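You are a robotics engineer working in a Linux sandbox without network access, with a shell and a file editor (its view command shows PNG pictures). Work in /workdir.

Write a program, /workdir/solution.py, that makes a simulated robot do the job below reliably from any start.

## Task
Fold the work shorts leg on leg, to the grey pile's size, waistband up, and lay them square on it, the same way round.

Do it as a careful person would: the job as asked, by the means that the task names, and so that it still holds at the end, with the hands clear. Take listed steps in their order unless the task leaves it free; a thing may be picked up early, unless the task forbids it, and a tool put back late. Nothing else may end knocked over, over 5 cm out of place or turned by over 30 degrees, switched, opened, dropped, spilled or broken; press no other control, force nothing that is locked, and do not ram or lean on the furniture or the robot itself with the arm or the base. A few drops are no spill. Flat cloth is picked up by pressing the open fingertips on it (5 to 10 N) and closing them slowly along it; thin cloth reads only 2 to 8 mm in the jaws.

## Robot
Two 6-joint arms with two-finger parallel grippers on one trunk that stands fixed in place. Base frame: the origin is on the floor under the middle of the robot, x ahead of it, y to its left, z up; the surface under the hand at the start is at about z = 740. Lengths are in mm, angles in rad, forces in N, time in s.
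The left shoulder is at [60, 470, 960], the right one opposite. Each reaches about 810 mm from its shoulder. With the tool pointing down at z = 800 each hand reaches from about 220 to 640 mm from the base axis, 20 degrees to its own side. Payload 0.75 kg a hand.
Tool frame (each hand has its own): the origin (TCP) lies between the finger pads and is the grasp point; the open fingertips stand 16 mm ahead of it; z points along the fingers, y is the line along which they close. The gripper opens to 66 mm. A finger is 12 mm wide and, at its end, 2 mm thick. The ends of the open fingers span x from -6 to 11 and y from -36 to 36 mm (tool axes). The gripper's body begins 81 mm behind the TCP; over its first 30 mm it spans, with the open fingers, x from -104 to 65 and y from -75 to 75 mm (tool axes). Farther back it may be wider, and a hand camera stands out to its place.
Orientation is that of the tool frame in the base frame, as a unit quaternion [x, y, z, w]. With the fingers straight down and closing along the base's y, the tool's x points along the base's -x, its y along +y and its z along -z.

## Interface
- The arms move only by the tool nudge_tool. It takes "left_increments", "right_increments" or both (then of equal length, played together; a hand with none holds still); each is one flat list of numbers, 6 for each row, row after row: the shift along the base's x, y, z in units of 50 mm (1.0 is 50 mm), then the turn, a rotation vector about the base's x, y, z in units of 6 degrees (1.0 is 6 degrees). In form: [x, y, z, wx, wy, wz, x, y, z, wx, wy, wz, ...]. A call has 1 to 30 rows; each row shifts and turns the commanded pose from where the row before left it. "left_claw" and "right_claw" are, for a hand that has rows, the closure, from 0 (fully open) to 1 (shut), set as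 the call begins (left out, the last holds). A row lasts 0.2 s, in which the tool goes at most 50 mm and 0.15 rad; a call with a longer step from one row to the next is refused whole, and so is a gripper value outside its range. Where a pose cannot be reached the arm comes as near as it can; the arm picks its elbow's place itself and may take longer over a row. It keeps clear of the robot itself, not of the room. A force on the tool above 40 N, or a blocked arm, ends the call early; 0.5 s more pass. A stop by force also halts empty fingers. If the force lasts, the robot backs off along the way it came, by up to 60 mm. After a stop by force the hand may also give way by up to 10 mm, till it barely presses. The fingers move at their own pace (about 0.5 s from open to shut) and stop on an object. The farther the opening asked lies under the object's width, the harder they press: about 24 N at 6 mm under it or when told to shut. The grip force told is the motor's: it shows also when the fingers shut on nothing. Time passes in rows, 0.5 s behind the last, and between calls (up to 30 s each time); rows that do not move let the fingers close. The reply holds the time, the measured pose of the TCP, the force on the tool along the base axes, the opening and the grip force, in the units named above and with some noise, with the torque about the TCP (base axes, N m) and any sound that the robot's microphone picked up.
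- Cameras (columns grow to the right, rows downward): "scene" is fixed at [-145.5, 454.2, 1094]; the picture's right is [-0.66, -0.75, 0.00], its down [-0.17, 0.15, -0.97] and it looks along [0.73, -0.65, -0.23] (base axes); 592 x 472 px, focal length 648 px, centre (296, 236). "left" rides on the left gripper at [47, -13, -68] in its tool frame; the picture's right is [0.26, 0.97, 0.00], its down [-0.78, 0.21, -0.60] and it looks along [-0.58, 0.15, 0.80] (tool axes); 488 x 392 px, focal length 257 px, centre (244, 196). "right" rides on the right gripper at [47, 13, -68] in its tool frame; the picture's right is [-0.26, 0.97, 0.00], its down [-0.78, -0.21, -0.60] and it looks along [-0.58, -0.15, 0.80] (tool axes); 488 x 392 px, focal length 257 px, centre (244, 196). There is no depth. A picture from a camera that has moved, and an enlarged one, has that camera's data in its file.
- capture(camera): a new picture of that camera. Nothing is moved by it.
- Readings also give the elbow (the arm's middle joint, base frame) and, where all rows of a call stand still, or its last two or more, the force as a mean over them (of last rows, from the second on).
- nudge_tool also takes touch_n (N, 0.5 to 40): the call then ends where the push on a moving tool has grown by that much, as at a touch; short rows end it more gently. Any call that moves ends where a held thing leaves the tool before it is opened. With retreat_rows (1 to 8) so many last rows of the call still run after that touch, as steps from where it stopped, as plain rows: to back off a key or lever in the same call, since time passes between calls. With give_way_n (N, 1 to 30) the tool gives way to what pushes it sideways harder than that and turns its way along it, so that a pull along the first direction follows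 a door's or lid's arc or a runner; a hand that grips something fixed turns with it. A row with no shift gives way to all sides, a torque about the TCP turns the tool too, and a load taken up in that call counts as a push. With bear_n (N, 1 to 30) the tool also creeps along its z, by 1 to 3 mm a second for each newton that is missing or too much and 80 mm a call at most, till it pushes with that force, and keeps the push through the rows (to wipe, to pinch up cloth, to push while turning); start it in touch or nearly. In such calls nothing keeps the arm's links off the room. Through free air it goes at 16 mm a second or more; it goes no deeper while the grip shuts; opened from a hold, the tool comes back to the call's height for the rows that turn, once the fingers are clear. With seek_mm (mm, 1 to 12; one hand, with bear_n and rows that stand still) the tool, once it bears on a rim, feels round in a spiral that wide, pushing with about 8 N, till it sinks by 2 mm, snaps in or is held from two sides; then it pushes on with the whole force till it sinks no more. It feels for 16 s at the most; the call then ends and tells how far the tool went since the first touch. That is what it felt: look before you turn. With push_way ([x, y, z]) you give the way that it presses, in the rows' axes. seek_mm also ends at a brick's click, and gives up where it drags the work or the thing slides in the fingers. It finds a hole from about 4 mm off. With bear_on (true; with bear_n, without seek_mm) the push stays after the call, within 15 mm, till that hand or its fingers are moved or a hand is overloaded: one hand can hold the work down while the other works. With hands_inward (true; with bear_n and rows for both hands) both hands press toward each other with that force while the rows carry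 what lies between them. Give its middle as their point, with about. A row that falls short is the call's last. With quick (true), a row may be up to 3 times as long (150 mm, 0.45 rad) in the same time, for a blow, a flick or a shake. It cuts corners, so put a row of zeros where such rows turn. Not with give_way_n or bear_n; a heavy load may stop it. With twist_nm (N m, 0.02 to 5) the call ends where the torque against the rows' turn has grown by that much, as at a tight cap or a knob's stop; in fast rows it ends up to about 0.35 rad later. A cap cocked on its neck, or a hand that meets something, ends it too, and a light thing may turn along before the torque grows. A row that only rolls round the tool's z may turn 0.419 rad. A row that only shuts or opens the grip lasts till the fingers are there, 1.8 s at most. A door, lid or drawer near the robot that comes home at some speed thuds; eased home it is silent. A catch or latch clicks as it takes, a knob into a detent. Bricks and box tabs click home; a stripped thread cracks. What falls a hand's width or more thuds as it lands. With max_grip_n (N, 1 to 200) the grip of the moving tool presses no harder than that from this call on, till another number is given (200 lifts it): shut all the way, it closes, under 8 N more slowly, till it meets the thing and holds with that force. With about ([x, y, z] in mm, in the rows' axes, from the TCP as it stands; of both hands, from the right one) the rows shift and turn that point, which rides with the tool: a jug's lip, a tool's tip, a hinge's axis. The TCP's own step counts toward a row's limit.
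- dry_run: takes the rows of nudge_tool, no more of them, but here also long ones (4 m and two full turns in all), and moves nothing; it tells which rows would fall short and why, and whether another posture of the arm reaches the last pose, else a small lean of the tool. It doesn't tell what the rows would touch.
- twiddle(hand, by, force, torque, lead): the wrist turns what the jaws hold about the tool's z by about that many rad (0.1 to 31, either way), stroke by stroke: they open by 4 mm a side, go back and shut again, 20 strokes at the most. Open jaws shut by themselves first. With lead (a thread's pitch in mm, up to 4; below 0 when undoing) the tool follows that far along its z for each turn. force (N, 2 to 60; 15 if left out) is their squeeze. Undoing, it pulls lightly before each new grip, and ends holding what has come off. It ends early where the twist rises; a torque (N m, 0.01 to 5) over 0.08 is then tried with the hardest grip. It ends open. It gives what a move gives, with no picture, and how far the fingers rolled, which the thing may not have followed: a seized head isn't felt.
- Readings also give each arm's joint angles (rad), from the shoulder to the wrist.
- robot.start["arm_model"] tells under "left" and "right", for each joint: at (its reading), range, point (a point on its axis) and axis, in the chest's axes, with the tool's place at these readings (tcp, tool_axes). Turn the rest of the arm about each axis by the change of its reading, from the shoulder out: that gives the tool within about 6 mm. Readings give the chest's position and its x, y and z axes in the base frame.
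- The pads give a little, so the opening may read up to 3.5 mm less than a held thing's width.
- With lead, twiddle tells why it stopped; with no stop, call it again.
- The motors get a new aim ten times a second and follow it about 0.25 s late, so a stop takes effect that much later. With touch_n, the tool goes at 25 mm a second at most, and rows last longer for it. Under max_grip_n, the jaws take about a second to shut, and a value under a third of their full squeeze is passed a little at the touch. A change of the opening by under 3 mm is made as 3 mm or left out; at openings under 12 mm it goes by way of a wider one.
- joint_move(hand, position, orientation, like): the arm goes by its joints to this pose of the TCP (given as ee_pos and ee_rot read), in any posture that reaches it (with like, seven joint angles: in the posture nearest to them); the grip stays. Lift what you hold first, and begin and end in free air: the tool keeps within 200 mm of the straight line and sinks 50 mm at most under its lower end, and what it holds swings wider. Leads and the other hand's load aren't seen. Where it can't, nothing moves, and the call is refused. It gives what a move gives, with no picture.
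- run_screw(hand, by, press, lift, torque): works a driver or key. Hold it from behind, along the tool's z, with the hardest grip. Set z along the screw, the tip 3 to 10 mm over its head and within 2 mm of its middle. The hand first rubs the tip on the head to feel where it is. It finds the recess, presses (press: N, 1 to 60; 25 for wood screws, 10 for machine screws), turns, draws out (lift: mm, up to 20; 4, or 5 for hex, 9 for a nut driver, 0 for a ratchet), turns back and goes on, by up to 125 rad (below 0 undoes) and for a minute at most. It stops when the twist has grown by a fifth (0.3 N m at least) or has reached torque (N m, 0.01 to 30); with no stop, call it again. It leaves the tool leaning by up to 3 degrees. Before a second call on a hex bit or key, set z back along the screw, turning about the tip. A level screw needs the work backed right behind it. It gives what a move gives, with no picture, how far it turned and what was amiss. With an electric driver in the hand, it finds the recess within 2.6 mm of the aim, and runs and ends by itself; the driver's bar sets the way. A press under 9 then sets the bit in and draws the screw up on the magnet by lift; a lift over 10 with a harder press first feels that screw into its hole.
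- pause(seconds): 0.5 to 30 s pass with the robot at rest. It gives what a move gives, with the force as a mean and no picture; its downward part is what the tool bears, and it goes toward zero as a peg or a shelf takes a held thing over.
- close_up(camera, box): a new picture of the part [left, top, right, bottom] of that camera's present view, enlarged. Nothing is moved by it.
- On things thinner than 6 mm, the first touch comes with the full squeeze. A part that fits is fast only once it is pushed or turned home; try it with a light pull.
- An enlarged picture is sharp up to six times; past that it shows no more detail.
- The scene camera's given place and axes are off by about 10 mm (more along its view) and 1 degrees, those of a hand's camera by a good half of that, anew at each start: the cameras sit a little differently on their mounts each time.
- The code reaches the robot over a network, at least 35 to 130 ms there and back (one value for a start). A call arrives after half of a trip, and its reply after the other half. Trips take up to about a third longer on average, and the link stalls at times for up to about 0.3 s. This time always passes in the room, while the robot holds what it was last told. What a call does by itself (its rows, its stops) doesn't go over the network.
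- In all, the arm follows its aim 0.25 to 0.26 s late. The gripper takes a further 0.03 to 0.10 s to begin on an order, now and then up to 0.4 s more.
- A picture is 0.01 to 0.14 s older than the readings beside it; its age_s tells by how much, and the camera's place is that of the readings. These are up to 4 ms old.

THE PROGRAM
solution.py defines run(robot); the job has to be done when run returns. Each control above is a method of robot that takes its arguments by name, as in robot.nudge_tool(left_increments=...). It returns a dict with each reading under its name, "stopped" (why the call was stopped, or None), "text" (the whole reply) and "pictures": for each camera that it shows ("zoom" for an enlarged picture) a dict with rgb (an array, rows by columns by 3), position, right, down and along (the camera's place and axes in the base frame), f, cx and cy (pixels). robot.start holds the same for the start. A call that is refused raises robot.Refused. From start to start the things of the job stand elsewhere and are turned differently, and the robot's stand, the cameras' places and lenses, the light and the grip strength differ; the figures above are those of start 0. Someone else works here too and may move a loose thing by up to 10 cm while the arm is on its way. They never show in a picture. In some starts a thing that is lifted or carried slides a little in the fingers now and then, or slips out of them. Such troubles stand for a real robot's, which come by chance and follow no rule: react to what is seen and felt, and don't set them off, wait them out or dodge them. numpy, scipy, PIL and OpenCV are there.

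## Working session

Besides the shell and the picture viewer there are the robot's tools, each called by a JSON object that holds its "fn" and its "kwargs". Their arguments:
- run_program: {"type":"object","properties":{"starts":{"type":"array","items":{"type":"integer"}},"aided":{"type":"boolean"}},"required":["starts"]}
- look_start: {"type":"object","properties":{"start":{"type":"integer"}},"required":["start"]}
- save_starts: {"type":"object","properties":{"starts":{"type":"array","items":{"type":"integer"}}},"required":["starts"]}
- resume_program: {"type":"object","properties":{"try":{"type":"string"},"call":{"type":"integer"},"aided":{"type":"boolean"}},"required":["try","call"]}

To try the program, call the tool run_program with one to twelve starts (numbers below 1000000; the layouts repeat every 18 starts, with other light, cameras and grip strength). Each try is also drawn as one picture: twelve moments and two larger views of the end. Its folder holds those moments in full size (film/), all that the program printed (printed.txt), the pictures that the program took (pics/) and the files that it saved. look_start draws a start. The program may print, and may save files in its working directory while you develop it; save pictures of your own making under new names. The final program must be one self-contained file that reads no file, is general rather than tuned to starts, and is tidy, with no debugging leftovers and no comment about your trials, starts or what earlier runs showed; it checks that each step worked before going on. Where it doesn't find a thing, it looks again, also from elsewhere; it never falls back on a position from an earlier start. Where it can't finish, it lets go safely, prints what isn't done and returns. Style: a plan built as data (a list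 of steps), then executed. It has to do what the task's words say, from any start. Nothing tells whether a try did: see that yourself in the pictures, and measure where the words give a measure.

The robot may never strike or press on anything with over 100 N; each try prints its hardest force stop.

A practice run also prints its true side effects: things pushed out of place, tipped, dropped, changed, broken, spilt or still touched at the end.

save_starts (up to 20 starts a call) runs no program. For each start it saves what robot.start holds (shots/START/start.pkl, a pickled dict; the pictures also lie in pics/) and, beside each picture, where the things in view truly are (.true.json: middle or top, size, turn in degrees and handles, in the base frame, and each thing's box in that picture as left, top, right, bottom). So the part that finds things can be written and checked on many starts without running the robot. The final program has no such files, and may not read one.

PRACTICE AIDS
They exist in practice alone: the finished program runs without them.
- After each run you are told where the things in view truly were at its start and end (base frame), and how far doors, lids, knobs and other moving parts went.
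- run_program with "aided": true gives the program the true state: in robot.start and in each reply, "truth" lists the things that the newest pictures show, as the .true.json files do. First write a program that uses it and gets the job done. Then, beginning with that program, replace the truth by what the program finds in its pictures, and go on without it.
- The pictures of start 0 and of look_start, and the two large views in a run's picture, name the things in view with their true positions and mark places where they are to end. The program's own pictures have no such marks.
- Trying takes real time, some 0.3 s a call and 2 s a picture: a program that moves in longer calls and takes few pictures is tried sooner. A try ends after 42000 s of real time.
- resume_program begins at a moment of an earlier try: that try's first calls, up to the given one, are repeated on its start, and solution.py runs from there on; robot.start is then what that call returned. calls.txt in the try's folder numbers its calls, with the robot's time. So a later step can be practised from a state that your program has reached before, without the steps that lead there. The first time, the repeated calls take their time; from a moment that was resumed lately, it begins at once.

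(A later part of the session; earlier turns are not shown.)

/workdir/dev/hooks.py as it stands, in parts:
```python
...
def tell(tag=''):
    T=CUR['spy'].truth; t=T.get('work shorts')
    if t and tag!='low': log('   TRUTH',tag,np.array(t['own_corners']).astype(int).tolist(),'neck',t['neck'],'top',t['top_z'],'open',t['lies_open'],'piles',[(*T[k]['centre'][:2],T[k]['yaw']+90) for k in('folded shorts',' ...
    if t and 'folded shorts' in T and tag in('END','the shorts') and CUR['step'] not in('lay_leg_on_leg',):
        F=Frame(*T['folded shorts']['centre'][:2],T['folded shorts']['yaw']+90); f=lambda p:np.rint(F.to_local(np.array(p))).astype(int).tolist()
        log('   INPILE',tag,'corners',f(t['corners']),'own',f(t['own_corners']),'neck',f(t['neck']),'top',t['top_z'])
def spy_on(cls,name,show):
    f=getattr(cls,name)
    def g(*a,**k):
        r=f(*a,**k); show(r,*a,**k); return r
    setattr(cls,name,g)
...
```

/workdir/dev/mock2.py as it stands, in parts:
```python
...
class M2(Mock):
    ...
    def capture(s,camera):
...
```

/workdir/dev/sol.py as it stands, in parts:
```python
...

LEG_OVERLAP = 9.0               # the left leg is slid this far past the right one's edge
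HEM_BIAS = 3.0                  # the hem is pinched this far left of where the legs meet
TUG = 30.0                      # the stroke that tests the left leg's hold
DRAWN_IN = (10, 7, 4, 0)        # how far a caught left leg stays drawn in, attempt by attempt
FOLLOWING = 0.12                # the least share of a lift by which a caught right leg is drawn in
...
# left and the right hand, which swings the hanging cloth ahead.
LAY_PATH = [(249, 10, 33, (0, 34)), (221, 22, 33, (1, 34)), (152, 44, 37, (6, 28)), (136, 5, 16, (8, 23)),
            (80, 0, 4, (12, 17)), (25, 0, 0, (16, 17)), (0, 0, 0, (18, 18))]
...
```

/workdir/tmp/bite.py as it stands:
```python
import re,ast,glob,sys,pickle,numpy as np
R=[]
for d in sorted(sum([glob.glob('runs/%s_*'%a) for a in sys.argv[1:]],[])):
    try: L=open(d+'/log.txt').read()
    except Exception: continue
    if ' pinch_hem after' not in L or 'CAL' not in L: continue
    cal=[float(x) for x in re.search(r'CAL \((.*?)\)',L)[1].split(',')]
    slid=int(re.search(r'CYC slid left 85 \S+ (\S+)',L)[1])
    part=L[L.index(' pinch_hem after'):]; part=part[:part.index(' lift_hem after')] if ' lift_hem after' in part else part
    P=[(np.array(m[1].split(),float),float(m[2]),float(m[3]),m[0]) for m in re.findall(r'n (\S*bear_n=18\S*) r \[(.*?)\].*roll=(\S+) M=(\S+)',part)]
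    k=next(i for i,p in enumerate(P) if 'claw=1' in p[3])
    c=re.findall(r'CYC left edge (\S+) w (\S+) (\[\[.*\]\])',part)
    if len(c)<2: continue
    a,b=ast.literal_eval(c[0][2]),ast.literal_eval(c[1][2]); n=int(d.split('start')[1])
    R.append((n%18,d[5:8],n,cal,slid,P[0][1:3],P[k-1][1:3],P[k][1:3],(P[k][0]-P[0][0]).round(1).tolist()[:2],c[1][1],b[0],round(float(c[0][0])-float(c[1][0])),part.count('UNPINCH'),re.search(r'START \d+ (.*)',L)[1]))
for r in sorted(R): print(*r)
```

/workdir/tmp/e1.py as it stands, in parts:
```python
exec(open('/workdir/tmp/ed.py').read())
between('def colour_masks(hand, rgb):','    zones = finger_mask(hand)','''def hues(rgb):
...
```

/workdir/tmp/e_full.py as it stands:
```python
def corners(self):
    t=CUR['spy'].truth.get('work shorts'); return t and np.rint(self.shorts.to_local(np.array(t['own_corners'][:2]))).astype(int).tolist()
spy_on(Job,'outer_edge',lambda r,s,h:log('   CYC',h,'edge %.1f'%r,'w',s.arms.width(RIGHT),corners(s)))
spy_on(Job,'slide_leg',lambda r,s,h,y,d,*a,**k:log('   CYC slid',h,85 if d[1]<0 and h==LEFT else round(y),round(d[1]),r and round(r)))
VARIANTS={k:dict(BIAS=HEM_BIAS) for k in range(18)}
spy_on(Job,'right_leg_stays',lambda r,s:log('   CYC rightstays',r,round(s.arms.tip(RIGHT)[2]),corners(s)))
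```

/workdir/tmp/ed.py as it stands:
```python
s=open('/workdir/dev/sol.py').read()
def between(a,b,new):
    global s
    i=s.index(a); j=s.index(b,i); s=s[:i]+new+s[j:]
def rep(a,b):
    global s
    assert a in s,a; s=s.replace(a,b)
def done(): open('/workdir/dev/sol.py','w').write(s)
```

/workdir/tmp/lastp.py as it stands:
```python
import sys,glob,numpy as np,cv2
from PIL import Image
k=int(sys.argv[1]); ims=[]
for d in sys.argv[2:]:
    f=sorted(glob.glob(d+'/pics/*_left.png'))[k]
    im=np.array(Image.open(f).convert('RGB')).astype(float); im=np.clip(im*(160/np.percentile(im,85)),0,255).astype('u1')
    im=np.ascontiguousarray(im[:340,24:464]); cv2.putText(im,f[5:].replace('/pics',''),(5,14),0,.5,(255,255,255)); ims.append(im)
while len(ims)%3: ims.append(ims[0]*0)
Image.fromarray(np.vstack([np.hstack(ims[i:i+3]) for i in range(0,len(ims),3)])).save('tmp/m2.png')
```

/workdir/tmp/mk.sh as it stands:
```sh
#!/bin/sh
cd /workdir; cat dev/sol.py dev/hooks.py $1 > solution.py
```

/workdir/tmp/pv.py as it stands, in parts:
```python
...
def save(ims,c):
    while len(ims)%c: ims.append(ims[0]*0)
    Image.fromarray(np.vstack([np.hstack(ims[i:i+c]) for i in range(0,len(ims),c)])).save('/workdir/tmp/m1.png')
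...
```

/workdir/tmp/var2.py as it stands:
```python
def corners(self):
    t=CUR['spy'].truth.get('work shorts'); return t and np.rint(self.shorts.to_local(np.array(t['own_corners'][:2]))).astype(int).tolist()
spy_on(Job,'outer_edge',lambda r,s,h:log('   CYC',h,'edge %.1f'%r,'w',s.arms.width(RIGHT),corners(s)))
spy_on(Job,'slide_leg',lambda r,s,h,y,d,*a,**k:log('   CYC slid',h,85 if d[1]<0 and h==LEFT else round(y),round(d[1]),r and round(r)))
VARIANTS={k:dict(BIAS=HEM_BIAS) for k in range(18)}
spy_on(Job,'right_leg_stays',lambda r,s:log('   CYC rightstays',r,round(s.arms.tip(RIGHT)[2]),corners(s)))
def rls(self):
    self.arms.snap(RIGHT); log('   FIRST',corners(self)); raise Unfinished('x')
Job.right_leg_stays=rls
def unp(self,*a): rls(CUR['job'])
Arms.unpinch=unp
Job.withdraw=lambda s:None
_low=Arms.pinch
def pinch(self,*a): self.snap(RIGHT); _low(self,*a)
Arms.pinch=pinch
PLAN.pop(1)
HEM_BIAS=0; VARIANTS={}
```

{"fn": "run_program", "kwargs": {"starts": [1003,1004,1005,1006,1007,1008,1009,1011,1012,1014,1015,1019], "aided": true}}

```text
start 1003: the program ran to its end; ended at 83 s after 57 calls; force stops 0; side effects: shorts is still touched; picture: runs/096_start1003/film.png
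truly, at the start (base frame, mm): work shorts middle [423.0, 0.0, 743.0], its own corners (two of the hem, then the upper outer ends) [[185.0, -317.0, 746.0], [185.0, 317.0, 746.0], [665.0, 198.0, 747.0], [664.0, -195.0, 750.0]], the middle of its top edge [665.0, 0.0, 743.0], 100% lying open; scrap tray middle [280.0, -420.0, 756.0], turned -90.0 degrees; new gear middle [500.0, -530.0, 765.0], turned -70.0 degrees; worn gear middle [305.0, -560.0, 782.0], turned -90.0 degrees; ratchet cover middle [305.0, -573.0, 780.0], turned -90.0 degrees
truly, at the end (base frame, mm): work shorts middle [406.0, -15.0, 746.0], its own corners (two of the hem, then the upper outer ends) [[167.0, -272.0, 751.0], [132.0, 203.0, 755.0], [620.0, 199.0, 748.0], [655.0, -195.0, 750.0]], the middle of its top edge [651.0, 2.0, 743.0], 92% lying open; folded shorts middle [336.0, 491.0, 764.0], turned -88.0 degrees; folded shorts middle [329.0, 496.0, 748.0], turned -91.0 degrees; scrap tray middle [280.0, -420.0, 756.0], turned -90.0 degrees
FAIL take the hem x

start 1004: the program ran to its end; ended at 83 s after 58 calls; force stops 0; side effects: shorts is still touched; picture: runs/096_start1004/film.png
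truly, at the start (base frame, mm): work shorts middle [473.0, -50.0, 743.0], its own corners (two of the hem, then the upper outer ends) [[235.0, -367.0, 746.0], [235.0, 267.0, 746.0], [715.0, 148.0, 747.0], [714.0, -245.0, 750.0]], the middle of its top edge [715.0, -50.0, 743.0], 100% lying open; scrap tray middle [330.0, -470.0, 756.0], turned -90.0 degrees
truly, at the end (base frame, mm): work shorts middle [454.0, -68.0, 747.0], its own corners (two of the hem, then the upper outer ends) [[215.0, -322.0, 752.0], [178.0, 147.0, 754.0], [666.0, 147.0, 747.0], [703.0, -246.0, 749.0]], the middle of its top edge [701.0, -49.0, 743.0], 91% lying open; folded shorts middle [398.0, 431.0, 764.0], turned -86.0 degrees; folded shorts middle [392.0, 436.0, 748.0], turned -88.0 degrees
FAIL take the hem x

start 1005: the program ran to its end; ended at 82 s after 57 calls; force stops 0; side effects: shorts is still touched; picture: runs/096_start1005/film.png
truly, at the start (base frame, mm): work shorts middle [423.0, 0.0, 743.0], its own corners (two of the hem, then the upper outer ends) [[185.0, -317.0, 746.0], [185.0, 317.0, 746.0], [665.0, 198.0, 747.0], [664.0, -195.0, 750.0]], the middle of its top edge [665.0, 0.0, 743.0], 100% lying open
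truly, at the end (base frame, mm): work shorts middle [403.0, -17.0, 747.0], its own corners (two of the hem, then the upper outer ends) [[163.0, -268.0, 755.0], [127.0, 199.0, 742.0], [615.0, 199.0, 746.0], [650.0, -194.0, 749.0]], the middle of its top edge [651.0, 2.0, 743.0], 91% lying open; folded shorts middle [427.0, 501.0, 764.0], turned -84.0 degrees; folded shorts middle [421.0, 506.0, 748.0], turned -87.0 degrees
FAIL take the hem x

start 1006: the program ran to its end; ended at 85 s after 60 calls; force stops 0; side effects: shorts is still touched; picture: runs/096_start1006/film.png
truly, at the start (base frame, mm): work shorts middle [473.0, -50.0, 743.0], its own corners (two of the hem, then the upper outer ends) [[235.0, -367.0, 746.0], [235.0, 267.0, 746.0], [715.0, 148.0, 747.0], [714.0, -245.0, 750.0]], the middle of its top edge [715.0, -50.0, 743.0], 100% lying open; scrap tray middle [330.0, -470.0, 756.0], turned -90.0 degrees; new gear middle [550.0, -580.0, 765.0], turned -70.0 degrees; folded shorts middle [422.0, 450.0, 764.0], turned -87.0 degrees; folded shorts middle [416.0, 455.0, 748.0], turned -90.0 degrees; new pawl middle [519.0, -669.0, 761.0], turned -55.0 degrees
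truly, at the end (base frame, mm): work shorts middle [448.0, -70.0, 747.0], its own corners (two of the hem, then the upper outer ends) [[214.0, -327.0, 754.0], [170.0, 144.0, 741.0], [657.0, 147.0, 746.0], [701.0, -245.0, 749.0]], the middle of its top edge [694.0, -49.0, 743.0], 91% lying open; folded shorts middle [422.0, 450.0, 764.0], turned -87.0 degrees; folded shorts middle [416.0, 455.0, 748.0], turned -90.0 degrees
FAIL take the hem x

start 1007: the program ran to its end; ended at 77 s after 54 calls; force stops 0; side effects: shorts is still touched; picture: runs/096_start1007/film.png
truly, at the start (base frame, mm): work shorts middle [473.0, 50.0, 743.0], its own corners (two of the hem, then the upper outer ends) [[235.0, -267.0, 746.0], [235.0, 367.0, 746.0], [715.0, 248.0, 747.0], [714.0, -145.0, 750.0]], the middle of its top edge [715.0, 50.0, 743.0], 100% lying open; scrap tray middle [330.0, -370.0, 756.0], turned -90.0 degrees; folded shorts middle [422.0, 536.0, 764.0], turned -89.0 degrees; ratchet cover middle [355.0, -523.0, 780.0], turned -90.0 degrees
truly, at the end (base frame, mm): work shorts middle [460.0, 42.0, 745.0], its own corners (two of the hem, then the upper outer ends) [[216.0, -221.0, 744.0], [192.0, 300.0, 743.0], [683.0, 249.0, 746.0], [705.0, -146.0, 749.0]], the middle of its top edge [706.0, 51.0, 743.0], 95% lying open; folded shorts middle [422.0, 536.0, 764.0], turned -89.0 degrees; folded shorts middle [416.0, 541.0, 748.0], turned -91.0 degrees
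FAIL take the hem x

start 1008: the program ran to its end; ended at 80 s after 57 calls; force stops 0; side effects: shorts is still touched; picture: runs/096_start1008/film.png
truly, at the start (base frame, mm): work shorts middle [423.0, 0.0, 743.0], its own corners (two of the hem, then the upper outer ends) [[185.0, -317.0, 746.0], [185.0, 317.0, 746.0], [665.0, 198.0, 747.0], [664.0, -195.0, 750.0]], the middle of its top edge [665.0, 0.0, 743.0], 100% lying open; folded shorts middle [407.0, 490.0, 764.0], turned -92.0 degrees
truly, at the end (base frame, mm): work shorts middle [405.0, -15.0, 747.0], its own corners (two of the hem, then the upper outer ends) [[162.0, -269.0, 743.0], [131.0, 203.0, 743.0], [619.0, 197.0, 746.0], [651.0, -196.0, 749.0]], the middle of its top edge [653.0, 0.0, 743.0], 91% lying open; folded shorts middle [407.0, 490.0, 764.0], turned -92.0 degrees; folded shorts middle [401.0, 496.0, 748.0], turned -95.0 degrees
FAIL take the hem x

start 1009: the program ran to its end; ended at 79 s after 57 calls; force stops 0; side effects: shorts is still touched; picture: runs/096_start1009/film.png
truly, at the start (base frame, mm): work shorts middle [423.0, 0.0, 743.0], its own corners (two of the hem, then the upper outer ends) [[185.0, -317.0, 746.0], [185.0, 317.0, 746.0], [665.0, 198.0, 747.0], [664.0, -195.0, 750.0]], the middle of its top edge [665.0, 0.0, 743.0], 100% lying open; scrap tray middle [280.0, -420.0, 756.0], turned -90.0 degrees; new gear middle [500.0, -530.0, 765.0], turned -70.0 degrees
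truly, at the end (base frame, mm): work shorts middle [401.0, -17.0, 748.0], its own corners (two of the hem, then the upper outer ends) [[160.0, -263.0, 753.0], [125.0, 195.0, 742.0], [612.0, 197.0, 746.0], [648.0, -196.0, 749.0]], the middle of its top edge [648.0, 1.0, 743.0], 90% lying open; folded shorts middle [393.0, 475.0, 764.0], turned -87.0 degrees; folded shorts middle [387.0, 480.0, 748.0], turned -90.0 degrees
FAIL take the hem x

start 1011: the program ran to its end; ended at 78 s after 56 calls; force stops 0; side effects: shorts is still touched; picture: runs/096_start1011/film.png
truly, at the start (base frame, mm): work shorts middle [423.0, 50.0, 743.0], its own corners (two of the hem, then the upper outer ends) [[185.0, -267.0, 746.0], [185.0, 367.0, 746.0], [665.0, 248.0, 747.0], [664.0, -145.0, 750.0]], the middle of its top edge [665.0, 50.0, 743.0], 100% lying open; folded shorts middle [353.0, 539.0, 764.0], turned -94.0 degrees; scrap tray middle [280.0, -370.0, 756.0], turned -90.0 degrees; folded shorts middle [348.0, 545.0, 748.0], turned -97.0 degrees
truly, at the end (base frame, mm): work shorts middle [405.0, 34.0, 747.0], its own corners (two of the hem, then the upper outer ends) [[165.0, -222.0, 749.0], [135.0, 255.0, 755.0], [619.0, 247.0, 749.0], [652.0, -146.0, 750.0]], the middle of its top edge [652.0, 50.0, 743.0], 91% lying open; folded shorts middle [353.0, 539.0, 764.0], turned -94.0 degrees; folded shorts middle [348.0, 545.0, 748.0], turned -97.0 degrees; scrap tray middle [280.0, -370.0, 756.0], turned -90.0 degrees
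FAIL take the hem x

start 1012: the program ran to its end; ended at 84 s after 60 calls; force stops 0; side effects: shorts is still touched; picture: runs/096_start1012/film.png
truly, at the start (base frame, mm): work shorts middle [473.0, 50.0, 743.0], its own corners (two of the hem, then the upper outer ends) [[235.0, -267.0, 746.0], [235.0, 367.0, 746.0], [715.0, 248.0, 747.0], [714.0, -145.0, 750.0]], the middle of its top edge [715.0, 50.0, 743.0], 100% lying open; scrap tray middle [330.0, -370.0, 756.0], turned -90.0 degrees
truly, at the end (base frame, mm): work shorts middle [451.0, 34.0, 748.0], its own corners (two of the hem, then the upper outer ends) [[208.0, -216.0, 743.0], [176.0, 250.0, 743.0], [663.0, 247.0, 746.0], [697.0, -146.0, 749.0]], the middle of its top edge [699.0, 50.0, 743.0], 90% lying open; folded shorts middle [501.0, 531.0, 764.0], turned -90.0 degrees; folded shorts middle [495.0, 536.0, 748.0], turned -92.0 degrees; scrap tray middle [330.0, -370.0, 756.0], turned -90.0 degrees
FAIL take the hem x

start 1014: the program ran to its end; ended at 86 s after 58 calls; force stops 0; side effects: shorts is still touched; picture: runs/096_start1014/film.png
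truly, at the start (base frame, mm): work shorts middle [423.0, 100.0, 743.0], its own corners (two of the hem, then the upper outer ends) [[185.0, -217.0, 746.0], [185.0, 417.0, 746.0], [665.0, 298.0, 747.0], [664.0, -95.0, 750.0]], the middle of its top edge [665.0, 100.0, 743.0], 100% lying open; scrap tray middle [280.0, -320.0, 756.0], turned -90.0 degrees
truly, at the end (base frame, mm): work shorts middle [402.0, 83.0, 747.0], its own corners (two of the hem, then the upper outer ends) [[164.0, -169.0, 755.0], [127.0, 299.0, 743.0], [614.0, 300.0, 746.0], [650.0, -93.0, 749.0]], the middle of its top edge [650.0, 104.0, 743.0], 91% lying open; folded shorts middle [335.0, 610.0, 764.0], turned -88.0 degrees; folded shorts middle [329.0, 616.0, 748.0], turned -91.0 degrees
FAIL take the hem x

start 1015: the program ran to its end; ended at 80 s after 57 calls; force stops 0; side effects: shorts is still touched; picture: runs/096_start1015/film.png
truly, at the start (base frame, mm): work shorts middle [473.0, -50.0, 743.0], its own corners (two of the hem, then the upper outer ends) [[235.0, -367.0, 746.0], [235.0, 267.0, 746.0], [715.0, 148.0, 747.0], [714.0, -245.0, 750.0]], the middle of its top edge [715.0, -50.0, 743.0], 100% lying open; scrap tray middle [330.0, -470.0, 756.0], turned -90.0 degrees
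truly, at the end (base frame, mm): work shorts middle [453.0, -67.0, 747.0], its own corners (two of the hem, then the upper outer ends) [[214.0, -319.0, 754.0], [178.0, 147.0, 745.0], [664.0, 149.0, 746.0], [702.0, -244.0, 750.0]], the middle of its top edge [699.0, -47.0, 743.0], 91% lying open; folded shorts middle [415.0, 436.0, 764.0], turned -84.0 degrees; folded shorts middle [408.0, 441.0, 748.0], turned -86.0 degrees; scrap tray middle [330.0, -470.0, 756.0], turned -90.0 degrees
FAIL take the hem x

start 1019: the program ran to its end; ended at 83 s after 57 calls; force stops 0; side effects: shorts is still touched; picture: runs/096_start1019/film.png
truly, at the start (base frame, mm): work shorts middle [423.0, 0.0, 743.0], its own corners (two of the hem, then the upper outer ends) [[185.0, -317.0, 746.0], [185.0, 317.0, 746.0], [665.0, 198.0, 747.0], [664.0, -195.0, 750.0]], the middle of its top edge [665.0, 0.0, 743.0], 100% lying open; scrap tray middle [280.0, -420.0, 756.0], turned -90.0 degrees
truly, at the end (base frame, mm): work shorts middle [407.0, -14.0, 747.0], its own corners (two of the hem, then the upper outer ends) [[164.0, -270.0, 743.0], [136.0, 203.0, 755.0], [622.0, 198.0, 748.0], [653.0, -196.0, 749.0]], the middle of its top edge [653.0, 1.0, 743.0], 92% lying open; folded shorts middle [357.0, 505.0, 764.0], turned -90.0 degrees; folded shorts middle [351.0, 511.0, 748.0], turned -92.0 degrees; scrap tray middle [280.0, -420.0, 756.0], turned -90.0 degrees
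FAIL take the hem x
```

```bash
cd /workdir; cp dev/sol.py solution.py; python3 tmp/bite.py 096; cat > tmp/tuft.py <<'E'
from PIL import Image,ImageDraw
import glob,sys
D=sorted(glob.glob(f'/workdir/runs/{sys.argv[1]}_*'))
M=Image.new('RGB',(260*6,220*4))
for i,d in enumerate(D):
    f=sorted(glob.glob(d+'/pics/*_right.png'))
    for j in (0,1):
        im=Image.open(f[j-2]).crop((110,0,370,220)).point(lambda v:min(255,v*1.5)); ImageDraw.Draw(im).text((3,3),d[-4:]); M.paste(im,(260*(i%6),220*(2*(i//6)+j)))
M.save('/workdir/tmp/m1.png')
E
python3 tmp/tuft.py 096
```

```text
0 096 1008 [190.0, 1.0, 0.3] -66 (0.6, -0.36) (0.3, -0.11) (1.1, -0.04) [2.3, 4.9] 3.5 [-29, -270] 19 0 None
1 096 1009 [186.0, -0.0, -0.1] -67 (0.5, -0.61) (-0.5, 0.23) (-0.0, 0.07) [1.2, 5.3] 3.6 [-25, -263] 25 0 None
3 096 1011 [183.0, 48.0, -0.2] -65 (0.6, -0.65) (-0.3, 0.27) (0.1, -0.01) [1.1, 4.8] 3.5 [-17, -270] 22 0 None
4 096 1012 [240.0, 47.0, -0.3] -69 (0.5, -0.52) (-0.3, 0.24) (0.2, 0.12) [1.6, 5.4] 5.7 [-30, -263] 18 0 None
6 096 1014 [185.0, 100.0, 1.2] -67 (1.0, -0.7) (-0.5, -0.03) (0.6, -0.05) [1.3, 5.5] 3.4 [-27, -268] 21 0 None
7 096 1015 [241.0, -53.0, -0.6] -66 (0.3, -0.51) (-0.4, 0.19) (0.2, -0.05) [2.1, 5.7] 3.4 [-24, -267] 20 0 None
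11 096 1019 [187.0, 0.0, -0.3] -67 (0.4, -0.57) (-0.2, 0.22) (0.2, 0.05) [2.2, 6.0] 4.1 [-21, -270] 16 0 None
13 096 1003 [190.0, -0.0, -0.8] -66 (0.3, -0.58) (-0.3, 0.15) (0.1, -0.08) [1.9, 6.8] 3.5 [-19, -272] 14 0 None
14 096 1004 [239.0, -52.0, -0.2] -68 (0.7, -0.56) (-0.3, 0.22) (0.1, 0.05) [2.7, 5.2] 3.4 [-23, -270] 18 0 None
15 096 1005 [182.0, 0.0, 0.5] -68 (0.5, -0.54) (-0.2, 0.38) (0.4, -0.0) [2.0, 6.8] 3.4 [-21, -268] 21 0 None
16 096 1006 [234.0, -54.0, -0.7] -73 (0.4, -0.51) (-0.4, 0.21) (0.1, -0.15) [1.6, 4.9] 5.7 [-17, -274] 16 0 None
```

View /workdir/tmp/m1.png

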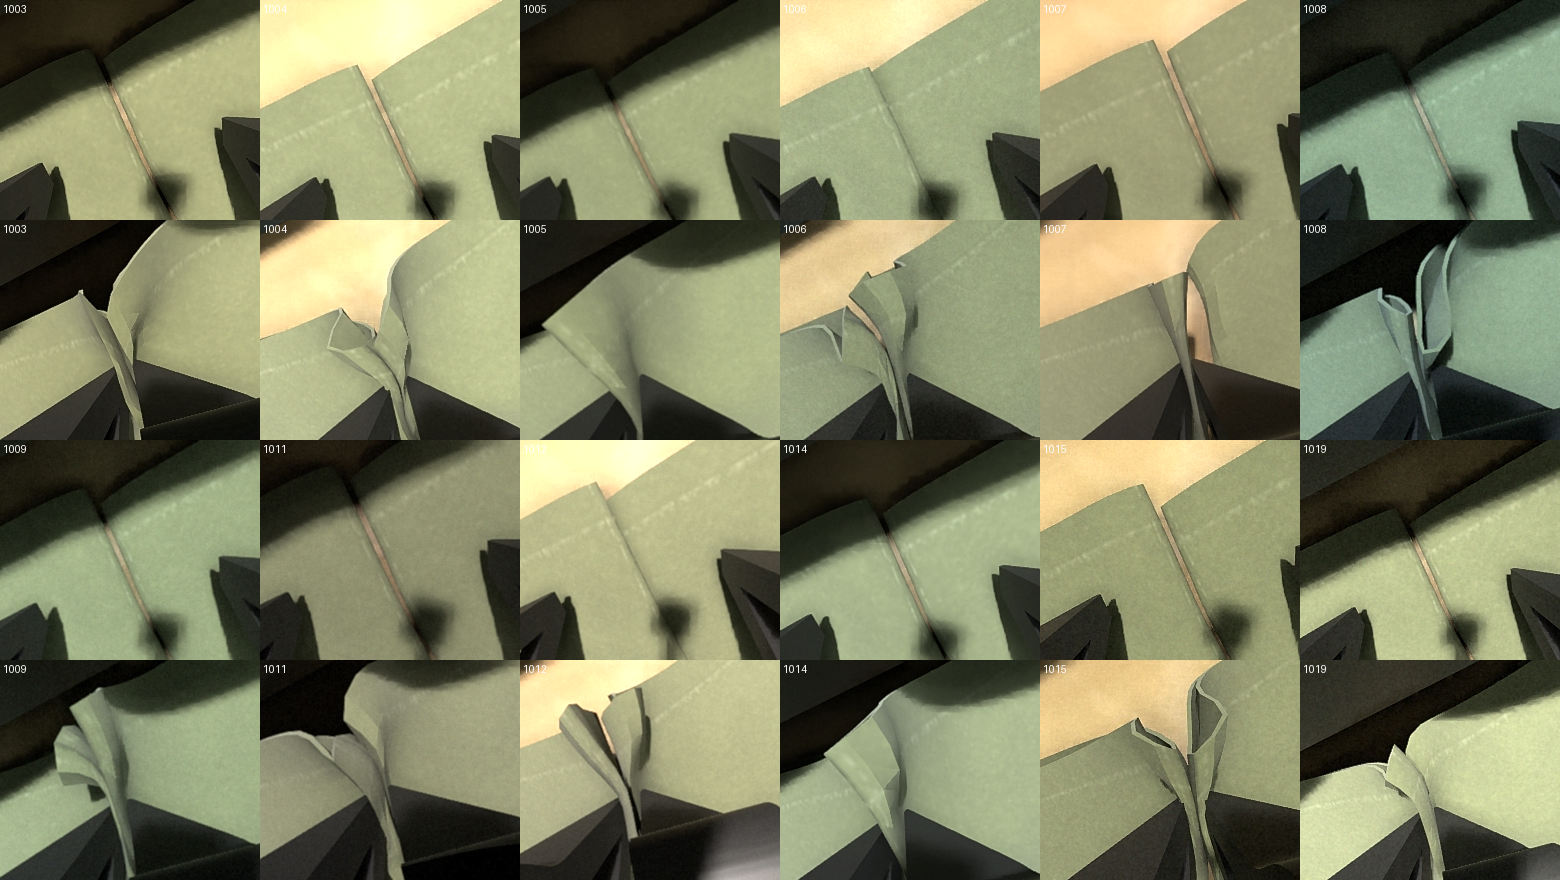

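```bash
cd /workdir; grep -E 'CYC|PICKED' runs/096_start1007/log.txt; python3 - <<'E'
import re,glob,ast
out=[]
for f in sorted(glob.glob('runs/*/log.txt')):
    L=open(f).read()
    c=re.findall(r'CYC left edge (\S+) w (\S+) (\[\[.*\]\])',L)
    for a,b in zip(c,c[1:]):
        if float(a[1])>60 and float(b[1])<20:
            d=float(a[0])-float(b[0])
            if d<12: out.append((round(d),f[5:8],f.split('start')[1][:-8],b[1],ast.literal_eval(a[2])[1][1]-ast.literal_eval(b[2])[1][1]))
print(sorted(out))
E
```

```text
   CYC slid left 85 -71 -65
   CYC left edge 247.4 w 65.9 [[2, -316], [-42, 241]]
   PICKED [2.4]
   CYC slid left 165 30 24
[(-17, '053', '142', '8.2', -17), (-11, '053', '139', '3.6', -10), (-7, '053', '139', '3.2', -4), (-4, '053', '139', '2.9', -1), (0, '053', '161', '4.8', 4), (6, '055', '198', '3.5', 15), (9, '055', '202', '6.3', 17), (9, '055', '204', '3.3', 17), (9, '055', '207', '7.4', 18), (10, '053', '166', '4.0', 19), (10, '095', '1110', '3.6', 27), (11, '055', '198', '3.8', 22), (11, '055', '208', '3.9', 21), (11, '082', '338', '7.8', 23), (12, '054', '172', '3.2', 21)]
```

```bash
cd /workdir; python3 - <<'E'
exec(open('/workdir/tmp/ed.py').read())
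rep("LEG_OVERLAP = 9.0 ","LEG_OVERLAP = 16.0")
rep("HEM_BIAS = 3.0 ","HEM_BIAS = 2.0 ")
rep("DRAWN_IN = (10, 7, 4, 0) ","DRAWN_IN = (7, 5, 3, 0)  ")
between("LAY_PATH = [","LET_GO","""LAY_PATH = [(249, 8, 33, (0, 34)), (221, 20, 33, (1, 34)), (152, 42, 38, (6, 28)), (136, 4, 19, (8, 23)),
            (80, 0, 6, (12, 17)), (25, 0, 0, (16, 17)), (0, 0, 0, (18, 18))]
""")
done()
E
cat > tmp/e_all.py <<'E'
VARIANTS={}
spy_on(Job,'pat_fold',lambda r,s:(s.arms.robot.capture(camera='scene'),tell('END')))
E
cat tmp/e_full.py tmp/e_all.py > tmp/var2.py; tmp/mk.sh tmp/var2.py; python3 -c "print([(n,n%18) for n in (1218,1236,1254,1025,1043,1022,1023,1024,1017,1018,1033,1030)])"
```

```text
[(1218, 12), (1236, 12), (1254, 12), (1025, 17), (1043, 17), (1022, 14), (1023, 15), (1024, 16), (1017, 9), (1018, 10), (1033, 7), (1030, 4)]
```

{"fn": "run_program", "kwargs": {"starts": [1218,1236,1254,1025,1043,1022,1023,1024,1017,1018,1033,1030], "aided": true}}

```text
start 1218: the program ran to its end; ended at 336 s after 215 calls; force stops 0; side effects: none; picture: runs/097_start1218/film.png
truly, at the start (base frame, mm): work shorts middle [423.0, -50.0, 743.0], its own corners (two of the hem, then the upper outer ends) [[185.0, -367.0, 746.0], [185.0, 267.0, 746.0], [665.0, 148.0, 747.0], [664.0, -245.0, 750.0]], the middle of its top edge [665.0, -50.0, 743.0], 100% lying open; scrap tray middle [280.0, -470.0, 756.0], turned -90.0 degrees; folded shorts middle [374.0, 437.0, 764.0], turned -93.0 degrees
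truly, at the end (base frame, mm): work shorts middle [332.0, 467.0, 782.0], its own corners (two of the hem, then the upper outer ends) [[419.0, 317.0, 780.0], [468.0, 351.0, 783.0], [496.0, 434.0, 774.0], [496.0, 451.0, 793.0]], the middle of its top edge [453.0, 629.0, 772.0], 32% lying open; folded shorts middle [378.0, 439.0, 764.0], turned -79.0 degrees; scrap tray middle [280.0, -470.0, 756.0], turned -90.0 degrees; worn gear middle [305.0, -610.0, 782.0], turned -90.0 degrees; ratchet cover middle [305.0, -623.0, 780.0], turned -90.0 degrees; worn pawl middle [305.0, -642.0, 778.0], turned -90.0 degrees; new gear middle [500.0, -580.0, 765.0], turned -70.0 degrees; new pawl middle [469.0, -669.0, 761.0], turned -55.0 degrees
Not done: the shorts lie on the pile, but not square within its edges.

start 1236: the program ran to its end; ended at 361 s after 223 calls; force stops 0; side effects: none; picture: runs/097_start1236/film.png
truly, at the start (base frame, mm): work shorts middle [423.0, -50.0, 743.0], its own corners (two of the hem, then the upper outer ends) [[185.0, -367.0, 746.0], [185.0, 267.0, 746.0], [665.0, 148.0, 747.0], [664.0, -245.0, 750.0]], the middle of its top edge [665.0, -50.0, 743.0], 100% lying open; scrap tray middle [280.0, -470.0, 756.0], turned -90.0 degrees; folded shorts middle [374.0, 437.0, 764.0], turned -93.0 degrees; folded shorts middle [368.0, 443.0, 748.0], turned -96.0 degrees
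truly, at the end (base frame, mm): work shorts middle [350.0, 463.0, 782.0], its own corners (two of the hem, then the upper outer ends) [[415.0, 297.0, 774.0], [468.0, 331.0, 784.0], [499.0, 418.0, 773.0], [512.0, 439.0, 791.0]], the middle of its top edge [480.0, 613.0, 775.0], 31% lying open; folded shorts middle [381.0, 441.0, 764.0], turned -79.0 degrees; folded shorts middle [373.0, 438.0, 748.0], turned -81.0 degrees; scrap tray middle [280.0, -470.0, 756.0], turned -90.0 degrees; worn gear middle [305.0, -610.0, 782.0], turned -90.0 degrees; ratchet cover middle [305.0, -623.0, 780.0], turned -90.0 degrees; worn pawl middle [305.0, -642.0, 778.0], turned -90.0 degrees; new gear middle [500.0, -580.0, 765.0], turned -70.0 degrees

start 1254: the program ran to its end; ended at 342 s after 210 calls; force stops 0; side effects: none; picture: runs/097_start1254/film.png
truly, at the start (base frame, mm): work shorts middle [423.0, -50.0, 743.0], its own corners (two of the hem, then the upper outer ends) [[185.0, -367.0, 746.0], [185.0, 267.0, 746.0], [665.0, 148.0, 747.0], [664.0, -245.0, 750.0]], the middle of its top edge [665.0, -50.0, 743.0], 100% lying open; scrap tray middle [280.0, -470.0, 756.0], turned -90.0 degrees; new gear middle [500.0, -580.0, 765.0], turned -70.0 degrees; worn gear middle [305.0, -610.0, 782.0], turned -90.0 degrees; ratchet cover middle [305.0, -623.0, 780.0], turned -90.0 degrees; worn pawl middle [305.0, -642.0, 778.0], turned -90.0 degrees; new pawl middle [469.0, -669.0, 761.0], turned -55.0 degrees
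truly, at the end (base frame, mm): work shorts middle [349.0, 457.0, 783.0], its own corners (two of the hem, then the upper outer ends) [[448.0, 307.0, 775.0], [464.0, 319.0, 788.0], [492.0, 408.0, 774.0], [508.0, 417.0, 789.0]], the middle of its top edge [481.0, 603.0, 781.0], 30% lying open; folded shorts middle [377.0, 435.0, 764.0], turned -79.0 degrees; scrap tray middle [280.0, -470.0, 756.0], turned -90.0 degrees; worn gear middle [305.0, -610.0, 782.0], turned -90.0 degrees; ratchet cover middle [305.0, -623.0, 780.0], turned -90.0 degrees; worn pawl middle [305.0, -642.0, 778.0], turned -90.0 degrees; new gear middle [500.0, -580.0, 765.0], turned -70.0 degrees; new pawl middle [469.0, -669.0, 761.0], turned -55.0 degrees

start 1025: the program ran to its end; ended at 336 s after 216 calls; force stops 0; side effects: none; picture: runs/097_start1025/film.png
truly, at the start (base frame, mm): work shorts middle [473.0, 50.0, 743.0], its own corners (two of the hem, then the upper outer ends) [[235.0, -267.0, 746.0], [235.0, 367.0, 746.0], [715.0, 248.0, 747.0], [714.0, -145.0, 750.0]], the middle of its top edge [715.0, 50.0, 743.0], 100% lying open; scrap tray middle [330.0, -370.0, 756.0], turned -90.0 degrees
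truly, at the end (base frame, mm): work shorts middle [395.0, 556.0, 783.0], its own corners (two of the hem, then the upper outer ends) [[481.0, 378.0, 780.0], [517.0, 436.0, 786.0], [552.0, 536.0, 774.0], [554.0, 525.0, 788.0]], the middle of its top edge [510.0, 716.0, 791.0], 31% lying open; worn gear middle [355.0, -510.0, 782.0], turned -90.0 degrees; ratchet cover middle [355.0, -523.0, 780.0], turned -90.0 degrees; scrap tray middle [330.0, -370.0, 756.0], turned -90.0 degrees; worn pawl middle [355.0, -542.0, 778.0], turned -90.0 degrees; folded shorts middle [426.0, 532.0, 764.0], turned -77.0 degrees; folded shorts middle [420.0, 530.0, 748.0], turned -76.0 degrees; new gear middle [550.0, -480.0, 765.0], turned -70.0 degrees; new pawl middle [519.0, -569.0, 761.0], turned -55.0 degrees

start 1043: the program ran to its end; ended at 339 s after 220 calls; force stops 0; side effects: none; picture: runs/097_start1043/film.png
truly, at the start (base frame, mm): work shorts middle [473.0, 50.0, 743.0], its own corners (two of the hem, then the upper outer ends) [[235.0, -267.0, 746.0], [235.0, 367.0, 746.0], [715.0, 248.0, 747.0], [714.0, -145.0, 750.0]], the middle of its top edge [715.0, 50.0, 743.0], 100% lying open; scrap tray middle [330.0, -370.0, 756.0], turned -90.0 degrees; folded shorts middle [422.0, 536.0, 764.0], turned -89.0 degrees; worn gear middle [355.0, -510.0, 782.0], turned -90.0 degrees; folded shorts middle [415.0, 541.0, 748.0], turned -91.0 degrees; ratchet cover middle [355.0, -523.0, 780.0], turned -90.0 degrees; new gear middle [550.0, -480.0, 765.0], turned -70.0 degrees
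truly, at the end (base frame, mm): work shorts middle [403.0, 544.0, 783.0], its own corners (two of the hem, then the upper outer ends) [[467.0, 373.0, 773.0], [517.0, 410.0, 786.0], [549.0, 518.0, 773.0], [575.0, 536.0, 789.0]], the middle of its top edge [521.0, 711.0, 776.0], 31% lying open; worn gear middle [355.0, -510.0, 782.0], turned -90.0 degrees; ratchet cover middle [355.0, -523.0, 780.0], turned -90.0 degrees; scrap tray middle [330.0, -370.0, 756.0], turned -90.0 degrees; worn pawl middle [355.0, -542.0, 778.0], turned -90.0 degrees; folded shorts middle [434.0, 529.0, 764.0], turned -74.0 degrees; folded shorts middle [428.0, 526.0, 748.0], turned -75.0 degrees; new gear middle [550.0, -480.0, 765.0], turned -70.0 degrees; new pawl middle [519.0, -569.0, 761.0], turned -55.0 degrees

start 1022: the program ran to its end; ended at 343 s after 212 calls; force stops 0; side effects: none; picture: runs/097_start1022/film.png
truly, at the start (base frame, mm): work shorts middle [473.0, -50.0, 743.0], its own corners (two of the hem, then the upper outer ends) [[235.0, -367.0, 746.0], [235.0, 267.0, 746.0], [715.0, 148.0, 747.0], [714.0, -245.0, 750.0]], the middle of its top edge [715.0, -50.0, 743.0], 100% lying open; scrap tray middle [330.0, -470.0, 756.0], turned -90.0 degrees
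truly, at the end (base frame, mm): work shorts middle [400.0, 464.0, 783.0], its own corners (two of the hem, then the upper outer ends) [[498.0, 309.0, 778.0], [522.0, 338.0, 788.0], [554.0, 445.0, 774.0], [564.0, 429.0, 782.0]], the middle of its top edge [523.0, 619.0, 787.0], 32% lying open; folded shorts middle [430.0, 441.0, 764.0], turned -74.0 degrees; scrap tray middle [330.0, -470.0, 756.0], turned -90.0 degrees; folded shorts middle [424.0, 438.0, 748.0], turned -75.0 degrees; worn gear middle [355.0, -610.0, 782.0], turned -90.0 degrees; ratchet cover middle [355.0, -623.0, 780.0], turned -90.0 degrees; worn pawl middle [355.0, -642.0, 778.0], turned -90.0 degrees; new gear middle [550.0, -580.0, 765.0], turned -70.0 degrees

start 1023: the program ran to its end; ended at 347 s after 221 calls; force stops 0; side effects: none; picture: runs/097_start1023/film.png
truly, at the start (base frame, mm): work shorts middle [423.0, 0.0, 743.0], its own corners (two of the hem, then the upper outer ends) [[185.0, -317.0, 746.0], [185.0, 317.0, 746.0], [665.0, 198.0, 747.0], [664.0, -195.0, 750.0]], the middle of its top edge [665.0, 0.0, 743.0], 100% lying open; scrap tray middle [280.0, -420.0, 756.0], turned -90.0 degrees
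truly, at the end (base frame, mm): work shorts middle [412.0, 516.0, 785.0], its own corners (two of the hem, then the upper outer ends) [[528.0, 381.0, 776.0], [538.0, 402.0, 791.0], [554.0, 488.0, 773.0], [571.0, 484.0, 795.0]], the middle of its top edge [526.0, 671.0, 792.0], 29% lying open; scrap tray middle [280.0, -420.0, 756.0], turned -90.0 degrees; folded shorts middle [437.0, 507.0, 764.0], turned -72.0 degrees; folded shorts middle [433.0, 503.0, 748.0], turned -72.0 degrees; worn gear middle [305.0, -560.0, 782.0], turned -90.0 degrees; ratchet cover middle [305.0, -573.0, 780.0], turned -90.0 degrees; worn pawl middle [305.0, -592.0, 778.0], turned -90.0 degrees; new gear middle [500.0, -530.0, 765.0], turned -70.0 degrees

start 1024: the program ran to its end; ended at 362 s after 219 calls; force stops 0; side effects: none; picture: runs/097_start1024/film.png
truly, at the start (base frame, mm): work shorts middle [473.0, -50.0, 743.0], its own corners (two of the hem, then the upper outer ends) [[235.0, -367.0, 746.0], [235.0, 267.0, 746.0], [715.0, 148.0, 747.0], [714.0, -245.0, 750.0]], the middle of its top edge [715.0, -50.0, 743.0], 100% lying open; scrap tray middle [330.0, -470.0, 756.0], turned -90.0 degrees
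truly, at the end (base frame, mm): work shorts middle [417.0, 483.0, 782.0], its own corners (two of the hem, then the upper outer ends) [[518.0, 329.0, 776.0], [540.0, 351.0, 783.0], [591.0, 491.0, 773.0], [578.0, 465.0, 786.0]], the middle of its top edge [524.0, 651.0, 796.0], 33% lying open; folded shorts middle [439.0, 460.0, 764.0], turned -72.0 degrees; scrap tray middle [330.0, -470.0, 756.0], turned -90.0 degrees; folded shorts middle [433.0, 455.0, 748.0], turned -72.0 degrees; worn gear middle [355.0, -610.0, 782.0], turned -90.0 degrees; ratchet cover middle [355.0, -623.0, 780.0], turned -90.0 degrees; worn pawl middle [355.0, -642.0, 778.0], turned -90.0 degrees; new gear middle [550.0, -580.0, 765.0], turned -70.0 degrees

start 1017: the program ran to its end; ended at 343 s after 220 calls; force stops 0; side effects: none; picture: runs/097_start1017/film.png
truly, at the start (base frame, mm): work shorts middle [473.0, -50.0, 743.0], its own corners (two of the hem, then the upper outer ends) [[235.0, -367.0, 746.0], [235.0, 267.0, 746.0], [715.0, 148.0, 747.0], [714.0, -245.0, 750.0]], the middle of its top edge [715.0, -50.0, 743.0], 100% lying open; scrap tray middle [330.0, -470.0, 756.0], turned -90.0 degrees; new gear middle [550.0, -580.0, 765.0], turned -70.0 degrees; folded shorts middle [382.0, 453.0, 764.0], turned -88.0 degrees; folded shorts middle [375.0, 458.0, 748.0], turned -91.0 degrees
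truly, at the end (base frame, mm): work shorts middle [365.0, 472.0, 782.0], its own corners (two of the hem, then the upper outer ends) [[454.0, 322.0, 774.0], [462.0, 341.0, 800.0], [542.0, 459.0, 773.0], [525.0, 458.0, 797.0]], the middle of its top edge [484.0, 640.0, 789.0], 31% lying open; folded shorts middle [390.0, 451.0, 764.0], turned -74.0 degrees; folded shorts middle [384.0, 449.0, 748.0], turned -75.0 degrees; scrap tray middle [330.0, -470.0, 756.0], turned -90.0 degrees; worn gear middle [355.0, -610.0, 782.0], turned -90.0 degrees; ratchet cover middle [355.0, -623.0, 780.0], turned -90.0 degrees; worn pawl middle [355.0, -642.0, 778.0], turned -90.0 degrees; new gear middle [550.0, -580.0, 765.0], turned -70.0 degrees

start 1018: the program ran to its end; ended at 348 s after 221 calls; force stops 1, the hardest at 40 N; side effects: none; picture: runs/097_start1018/film.png
truly, at the start (base frame, mm): work shorts middle [423.0, 0.0, 743.0], its own corners (two of the hem, then the upper outer ends) [[185.0, -317.0, 746.0], [185.0, 317.0, 746.0], [665.0, 198.0, 747.0], [664.0, -195.0, 750.0]], the middle of its top edge [665.0, 0.0, 743.0], 100% lying open; scrap tray middle [280.0, -420.0, 756.0], turned -90.0 degrees
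truly, at the end (base frame, mm): work shorts middle [337.0, 512.0, 785.0], its own corners (two of the hem, then the upper outer ends) [[390.0, 350.0, 773.0], [447.0, 380.0, 785.0], [489.0, 480.0, 774.0], [504.0, 476.0, 803.0]], the middle of its top edge [474.0, 660.0, 782.0], 31% lying open; folded shorts middle [371.0, 499.0, 764.0], turned -79.0 degrees; scrap tray middle [280.0, -420.0, 756.0], turned -90.0 degrees; worn gear middle [305.0, -560.0, 782.0], turned -90.0 degrees; ratchet cover middle [305.0, -573.0, 780.0], turned -90.0 degrees; worn pawl middle [305.0, -592.0, 778.0], turned -90.0 degrees; new gear middle [500.0, -530.0, 765.0], turned -70.0 degrees; new pawl middle [469.0, -619.0, 761.0], turned -55.0 degrees

start 1033: the program ran to its end; ended at 327 s after 216 calls; force stops 0; side effects: none; picture: runs/097_start1033/film.png
truly, at the start (base frame, mm): work shorts middle [473.0, -50.0, 743.0], its own corners (two of the hem, then the upper outer ends) [[235.0, -367.0, 746.0], [235.0, 267.0, 746.0], [715.0, 148.0, 747.0], [714.0, -245.0, 750.0]], the middle of its top edge [715.0, -50.0, 743.0], 100% lying open; folded shorts middle [415.0, 436.0, 764.0], turned -84.0 degrees; scrap tray middle [330.0, -470.0, 756.0], turned -90.0 degrees; folded shorts middle [408.0, 441.0, 748.0], turned -86.0 degrees
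truly, at the end (base frame, mm): work shorts middle [411.0, 463.0, 783.0], its own corners (two of the hem, then the upper outer ends) [[521.0, 309.0, 775.0], [534.0, 342.0, 786.0], [566.0, 441.0, 772.0], [567.0, 424.0, 785.0]], the middle of its top edge [528.0, 610.0, 783.0], 31% lying open; folded shorts middle [426.0, 439.0, 764.0], turned -77.0 degrees; scrap tray middle [330.0, -470.0, 756.0], turned -90.0 degrees; folded shorts middle [419.0, 437.0, 748.0], turned -77.0 degrees; worn gear middle [355.0, -610.0, 782.0], turned -90.0 degrees; ratchet cover middle [355.0, -623.0, 780.0], turned -90.0 degrees; worn pawl middle [355.0, -642.0, 778.0], turned -90.0 degrees; new gear middle [550.0, -580.0, 765.0], turned -70.0 degrees

start 1030: the program ran to its end; ended at 350 s after 222 calls; force stops 0; side effects: none; picture: runs/097_start1030/film.png
truly, at the start (base frame, mm): work shorts middle [473.0, 50.0, 743.0], its own corners (two of the hem, then the upper outer ends) [[235.0, -267.0, 746.0], [235.0, 367.0, 746.0], [715.0, 248.0, 747.0], [714.0, -145.0, 750.0]], the middle of its top edge [715.0, 50.0, 743.0], 100% lying open; scrap tray middle [330.0, -370.0, 756.0], turned -90.0 degrees; folded shorts middle [501.0, 531.0, 764.0], turned -90.0 degrees; folded shorts middle [495.0, 536.0, 748.0], turned -92.0 degrees
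truly, at the end (base frame, mm): work shorts middle [484.0, 559.0, 782.0], its own corners (two of the hem, then the upper outer ends) [[529.0, 377.0, 776.0], [589.0, 409.0, 786.0], [647.0, 519.0, 773.0], [647.0, 535.0, 792.0]], the middle of its top edge [618.0, 715.0, 777.0], 32% lying open; worn gear middle [355.0, -510.0, 782.0], turned -90.0 degrees; scrap tray middle [330.0, -370.0, 756.0], turned -90.0 degrees; ratchet cover middle [355.0, -523.0, 780.0], turned -90.0 degrees; worn pawl middle [355.0, -542.0, 778.0], turned -90.0 degrees; folded shorts middle [507.0, 539.0, 764.0], turned -81.0 degrees; folded shorts middle [501.0, 538.0, 748.0], turned -82.0 degrees; new gear middle [550.0, -480.0, 765.0], turned -70.0 degrees; new pawl middle [519.0, -569.0, 761.0], turned -55.0 degrees
```

```bash
cd /workdir; cp dev/sol.py solution.py; python3 tmp/bite.py 097; python3 tmp/pre.py 097; python3 tmp/lastp.py -1 runs/097_*
```

```text
4 097 1030 [242.0, 47.0, -0.5] -74 (0.6, -0.58) (-0.1, 0.0) (0.6, -0.07) [1.5, 4.9] 3.4 [-29, -265] 12 0 None
7 097 1033 [241.0, -53.0, -0.3] -72 (0.4, -0.43) (-0.2, 0.32) (0.3, 0.04) [1.8, 5.0] 3.6 [-29, -267] 16 0 None
9 097 1017 [237.0, -52.0, -0.1] -75 (0.4, -0.51) (-0.3, 0.25) (0.0, -0.12) [3.3, 5.2] 6.8 [-21, -274] 11 0 None
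10 097 1018 [183.0, -1.0, 0.2] -74 (0.4, -0.49) (-0.2, 0.22) (0.5, 0.04) [1.9, 4.1] 3.5 [-18, -275] 16 0 None
12 097 1218 [184.0, -51.0, -0.0] -77 (0.1, -0.52) (-0.6, 0.39) (-0.2, -0.06) [1.8, 5.6] 8.8 [-18, -275] 15 0 None
12 097 1236 [185.0, -51.0, -0.6] -73 (0.2, -0.59) (-0.5, 0.17) (-0.1, -0.06) [1.8, 5.8] 3.5 [-19, -269] 13 0 None
12 097 1254 [184.0, -49.0, -0.5] -75 (0.3, -0.57) (-0.7, 0.42) (-0.1, -0.02) [2.0, 4.4] 8.3 [-14, -277] 15 0 None
14 097 1022 [239.0, -52.0, -0.5] -77 (0.4, -0.58) (-0.4, 0.17) (0.1, -0.02) [2.5, 4.1] 8.5 [-21, -269] 13 0 None
15 097 1023 [181.0, 1.0, 0.5] -72 (0.2, -0.62) (-0.6, 0.33) (-0.2, 0.06) [1.9, 6.5] 3.6 [-20, -269] 15 0 None
16 097 1024 [235.0, -53.0, -0.7] -76 (0.2, -0.4) (-0.3, 0.24) (0.2, -0.1) [1.5, 4.0] 8.2 [-15, -273] 12 0 None
17 097 1025 [237.0, 50.0, -0.9] -73 (0.7, -0.59) (-0.1, 0.06) (0.6, 0.07) [2.6, 5.3] 6.0 [-20, -269] 17 0 None
17 097 1043 [238.0, 49.0, -1.1] -70 (0.4, -0.67) (-0.5, 0.37) (-0.0, 0.07) [2.2, 5.4] 3.4 [-19, -270] 16 0 None
097 017  -210  -283   272    -7  -226    -1    -2     0    27  -144   141   155   150    26  -142   142   156   153
097 018  -199  -284   265    -1  -222     4    -4    -1    -9  -150   130   141   151   -10  -150   132   138   152
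097 022  -205  -283   269     2  -225    -4    -2     1    29  -145   137   147   155    29  -146   138   145   156
097 023  -214  -284   264   -14  -230     6    -7     0    45  -149   137   127   156    48  -148   135   128   154
097 024  -188  -288   272     8  -225    -1    -1     2    31  -150   140   154   163    35  -149   140   155   161
097 025  -207  -291   269    -0  -223    -3    -2     2    16  -163   126   157   166    19  -162   123   160   165
097 030  -200  -284   262     7  -223    -7    -1     0    -1  -165   137   157   159    -4  -163   137   156   152
097 033  -214  -286   259     4  -231    -7    -2     1    60  -149   139   141   159    63  -148   138   144   158
097 043  -201  -284   263     9  -231    -4    -1     1   -11  -160   133   150   156   -11  -159   134   151   157
097 218  -205  -281   265    -3  -215    -1    -2     0    17  -128   110   171   149    17  -128   110   172   149
097 236  -196  -280   265    -3  -216     2     0     3     3  -149   130   147   157     6  -148   130   150   152
097 254  -205  -285   266     2  -224     2    -3     1    44  -141   135   145   165    45  -139   134   145   167
           phx   phy   pnx   pny    gR   pex   pey   pea    hx    hy    nx    ny    fl    hx    hy    nx    ny    fl
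mu       -204  -284   266     0  -224    -1    -2     1    21  -149   133   149   157    22  -148   133   150   156
sd        7.2   2.9   3.9   6.3   5.0   3.9   1.8   0.9  21.6   9.7   8.1  10.4   5.4  22.7   9.4   8.4  10.8   5.3
hy0     -0.16  0.48  0.14 -0.42  0.38  0.40 -0.13 -0.18  0.38  1.00 -0.40  0.17 -0.47  0.37  1.00 -0.36  0.15 -0.24
ny0      0.30 -0.03  0.28  0.33  0.55 -0.43  0.59  0.05 -0.34  0.17 -0.56  1.00 -0.11 -0.35  0.17 -0.52  0.99 -0.12
hy1     -0.17  0.47  0.14 -0.43  0.37  0.40 -0.13 -0.18  0.40  1.00 -0.38  0.17 -0.45  0.39  1.00 -0.34  0.16 -0.22
ny1      0.25 -0.07  0.26  0.30  0.53 -0.44  0.62  0.16 -0.28  0.15 -0.56  0.99 -0.05 -0.28  0.16 -0.54  1.00 -0.08
```

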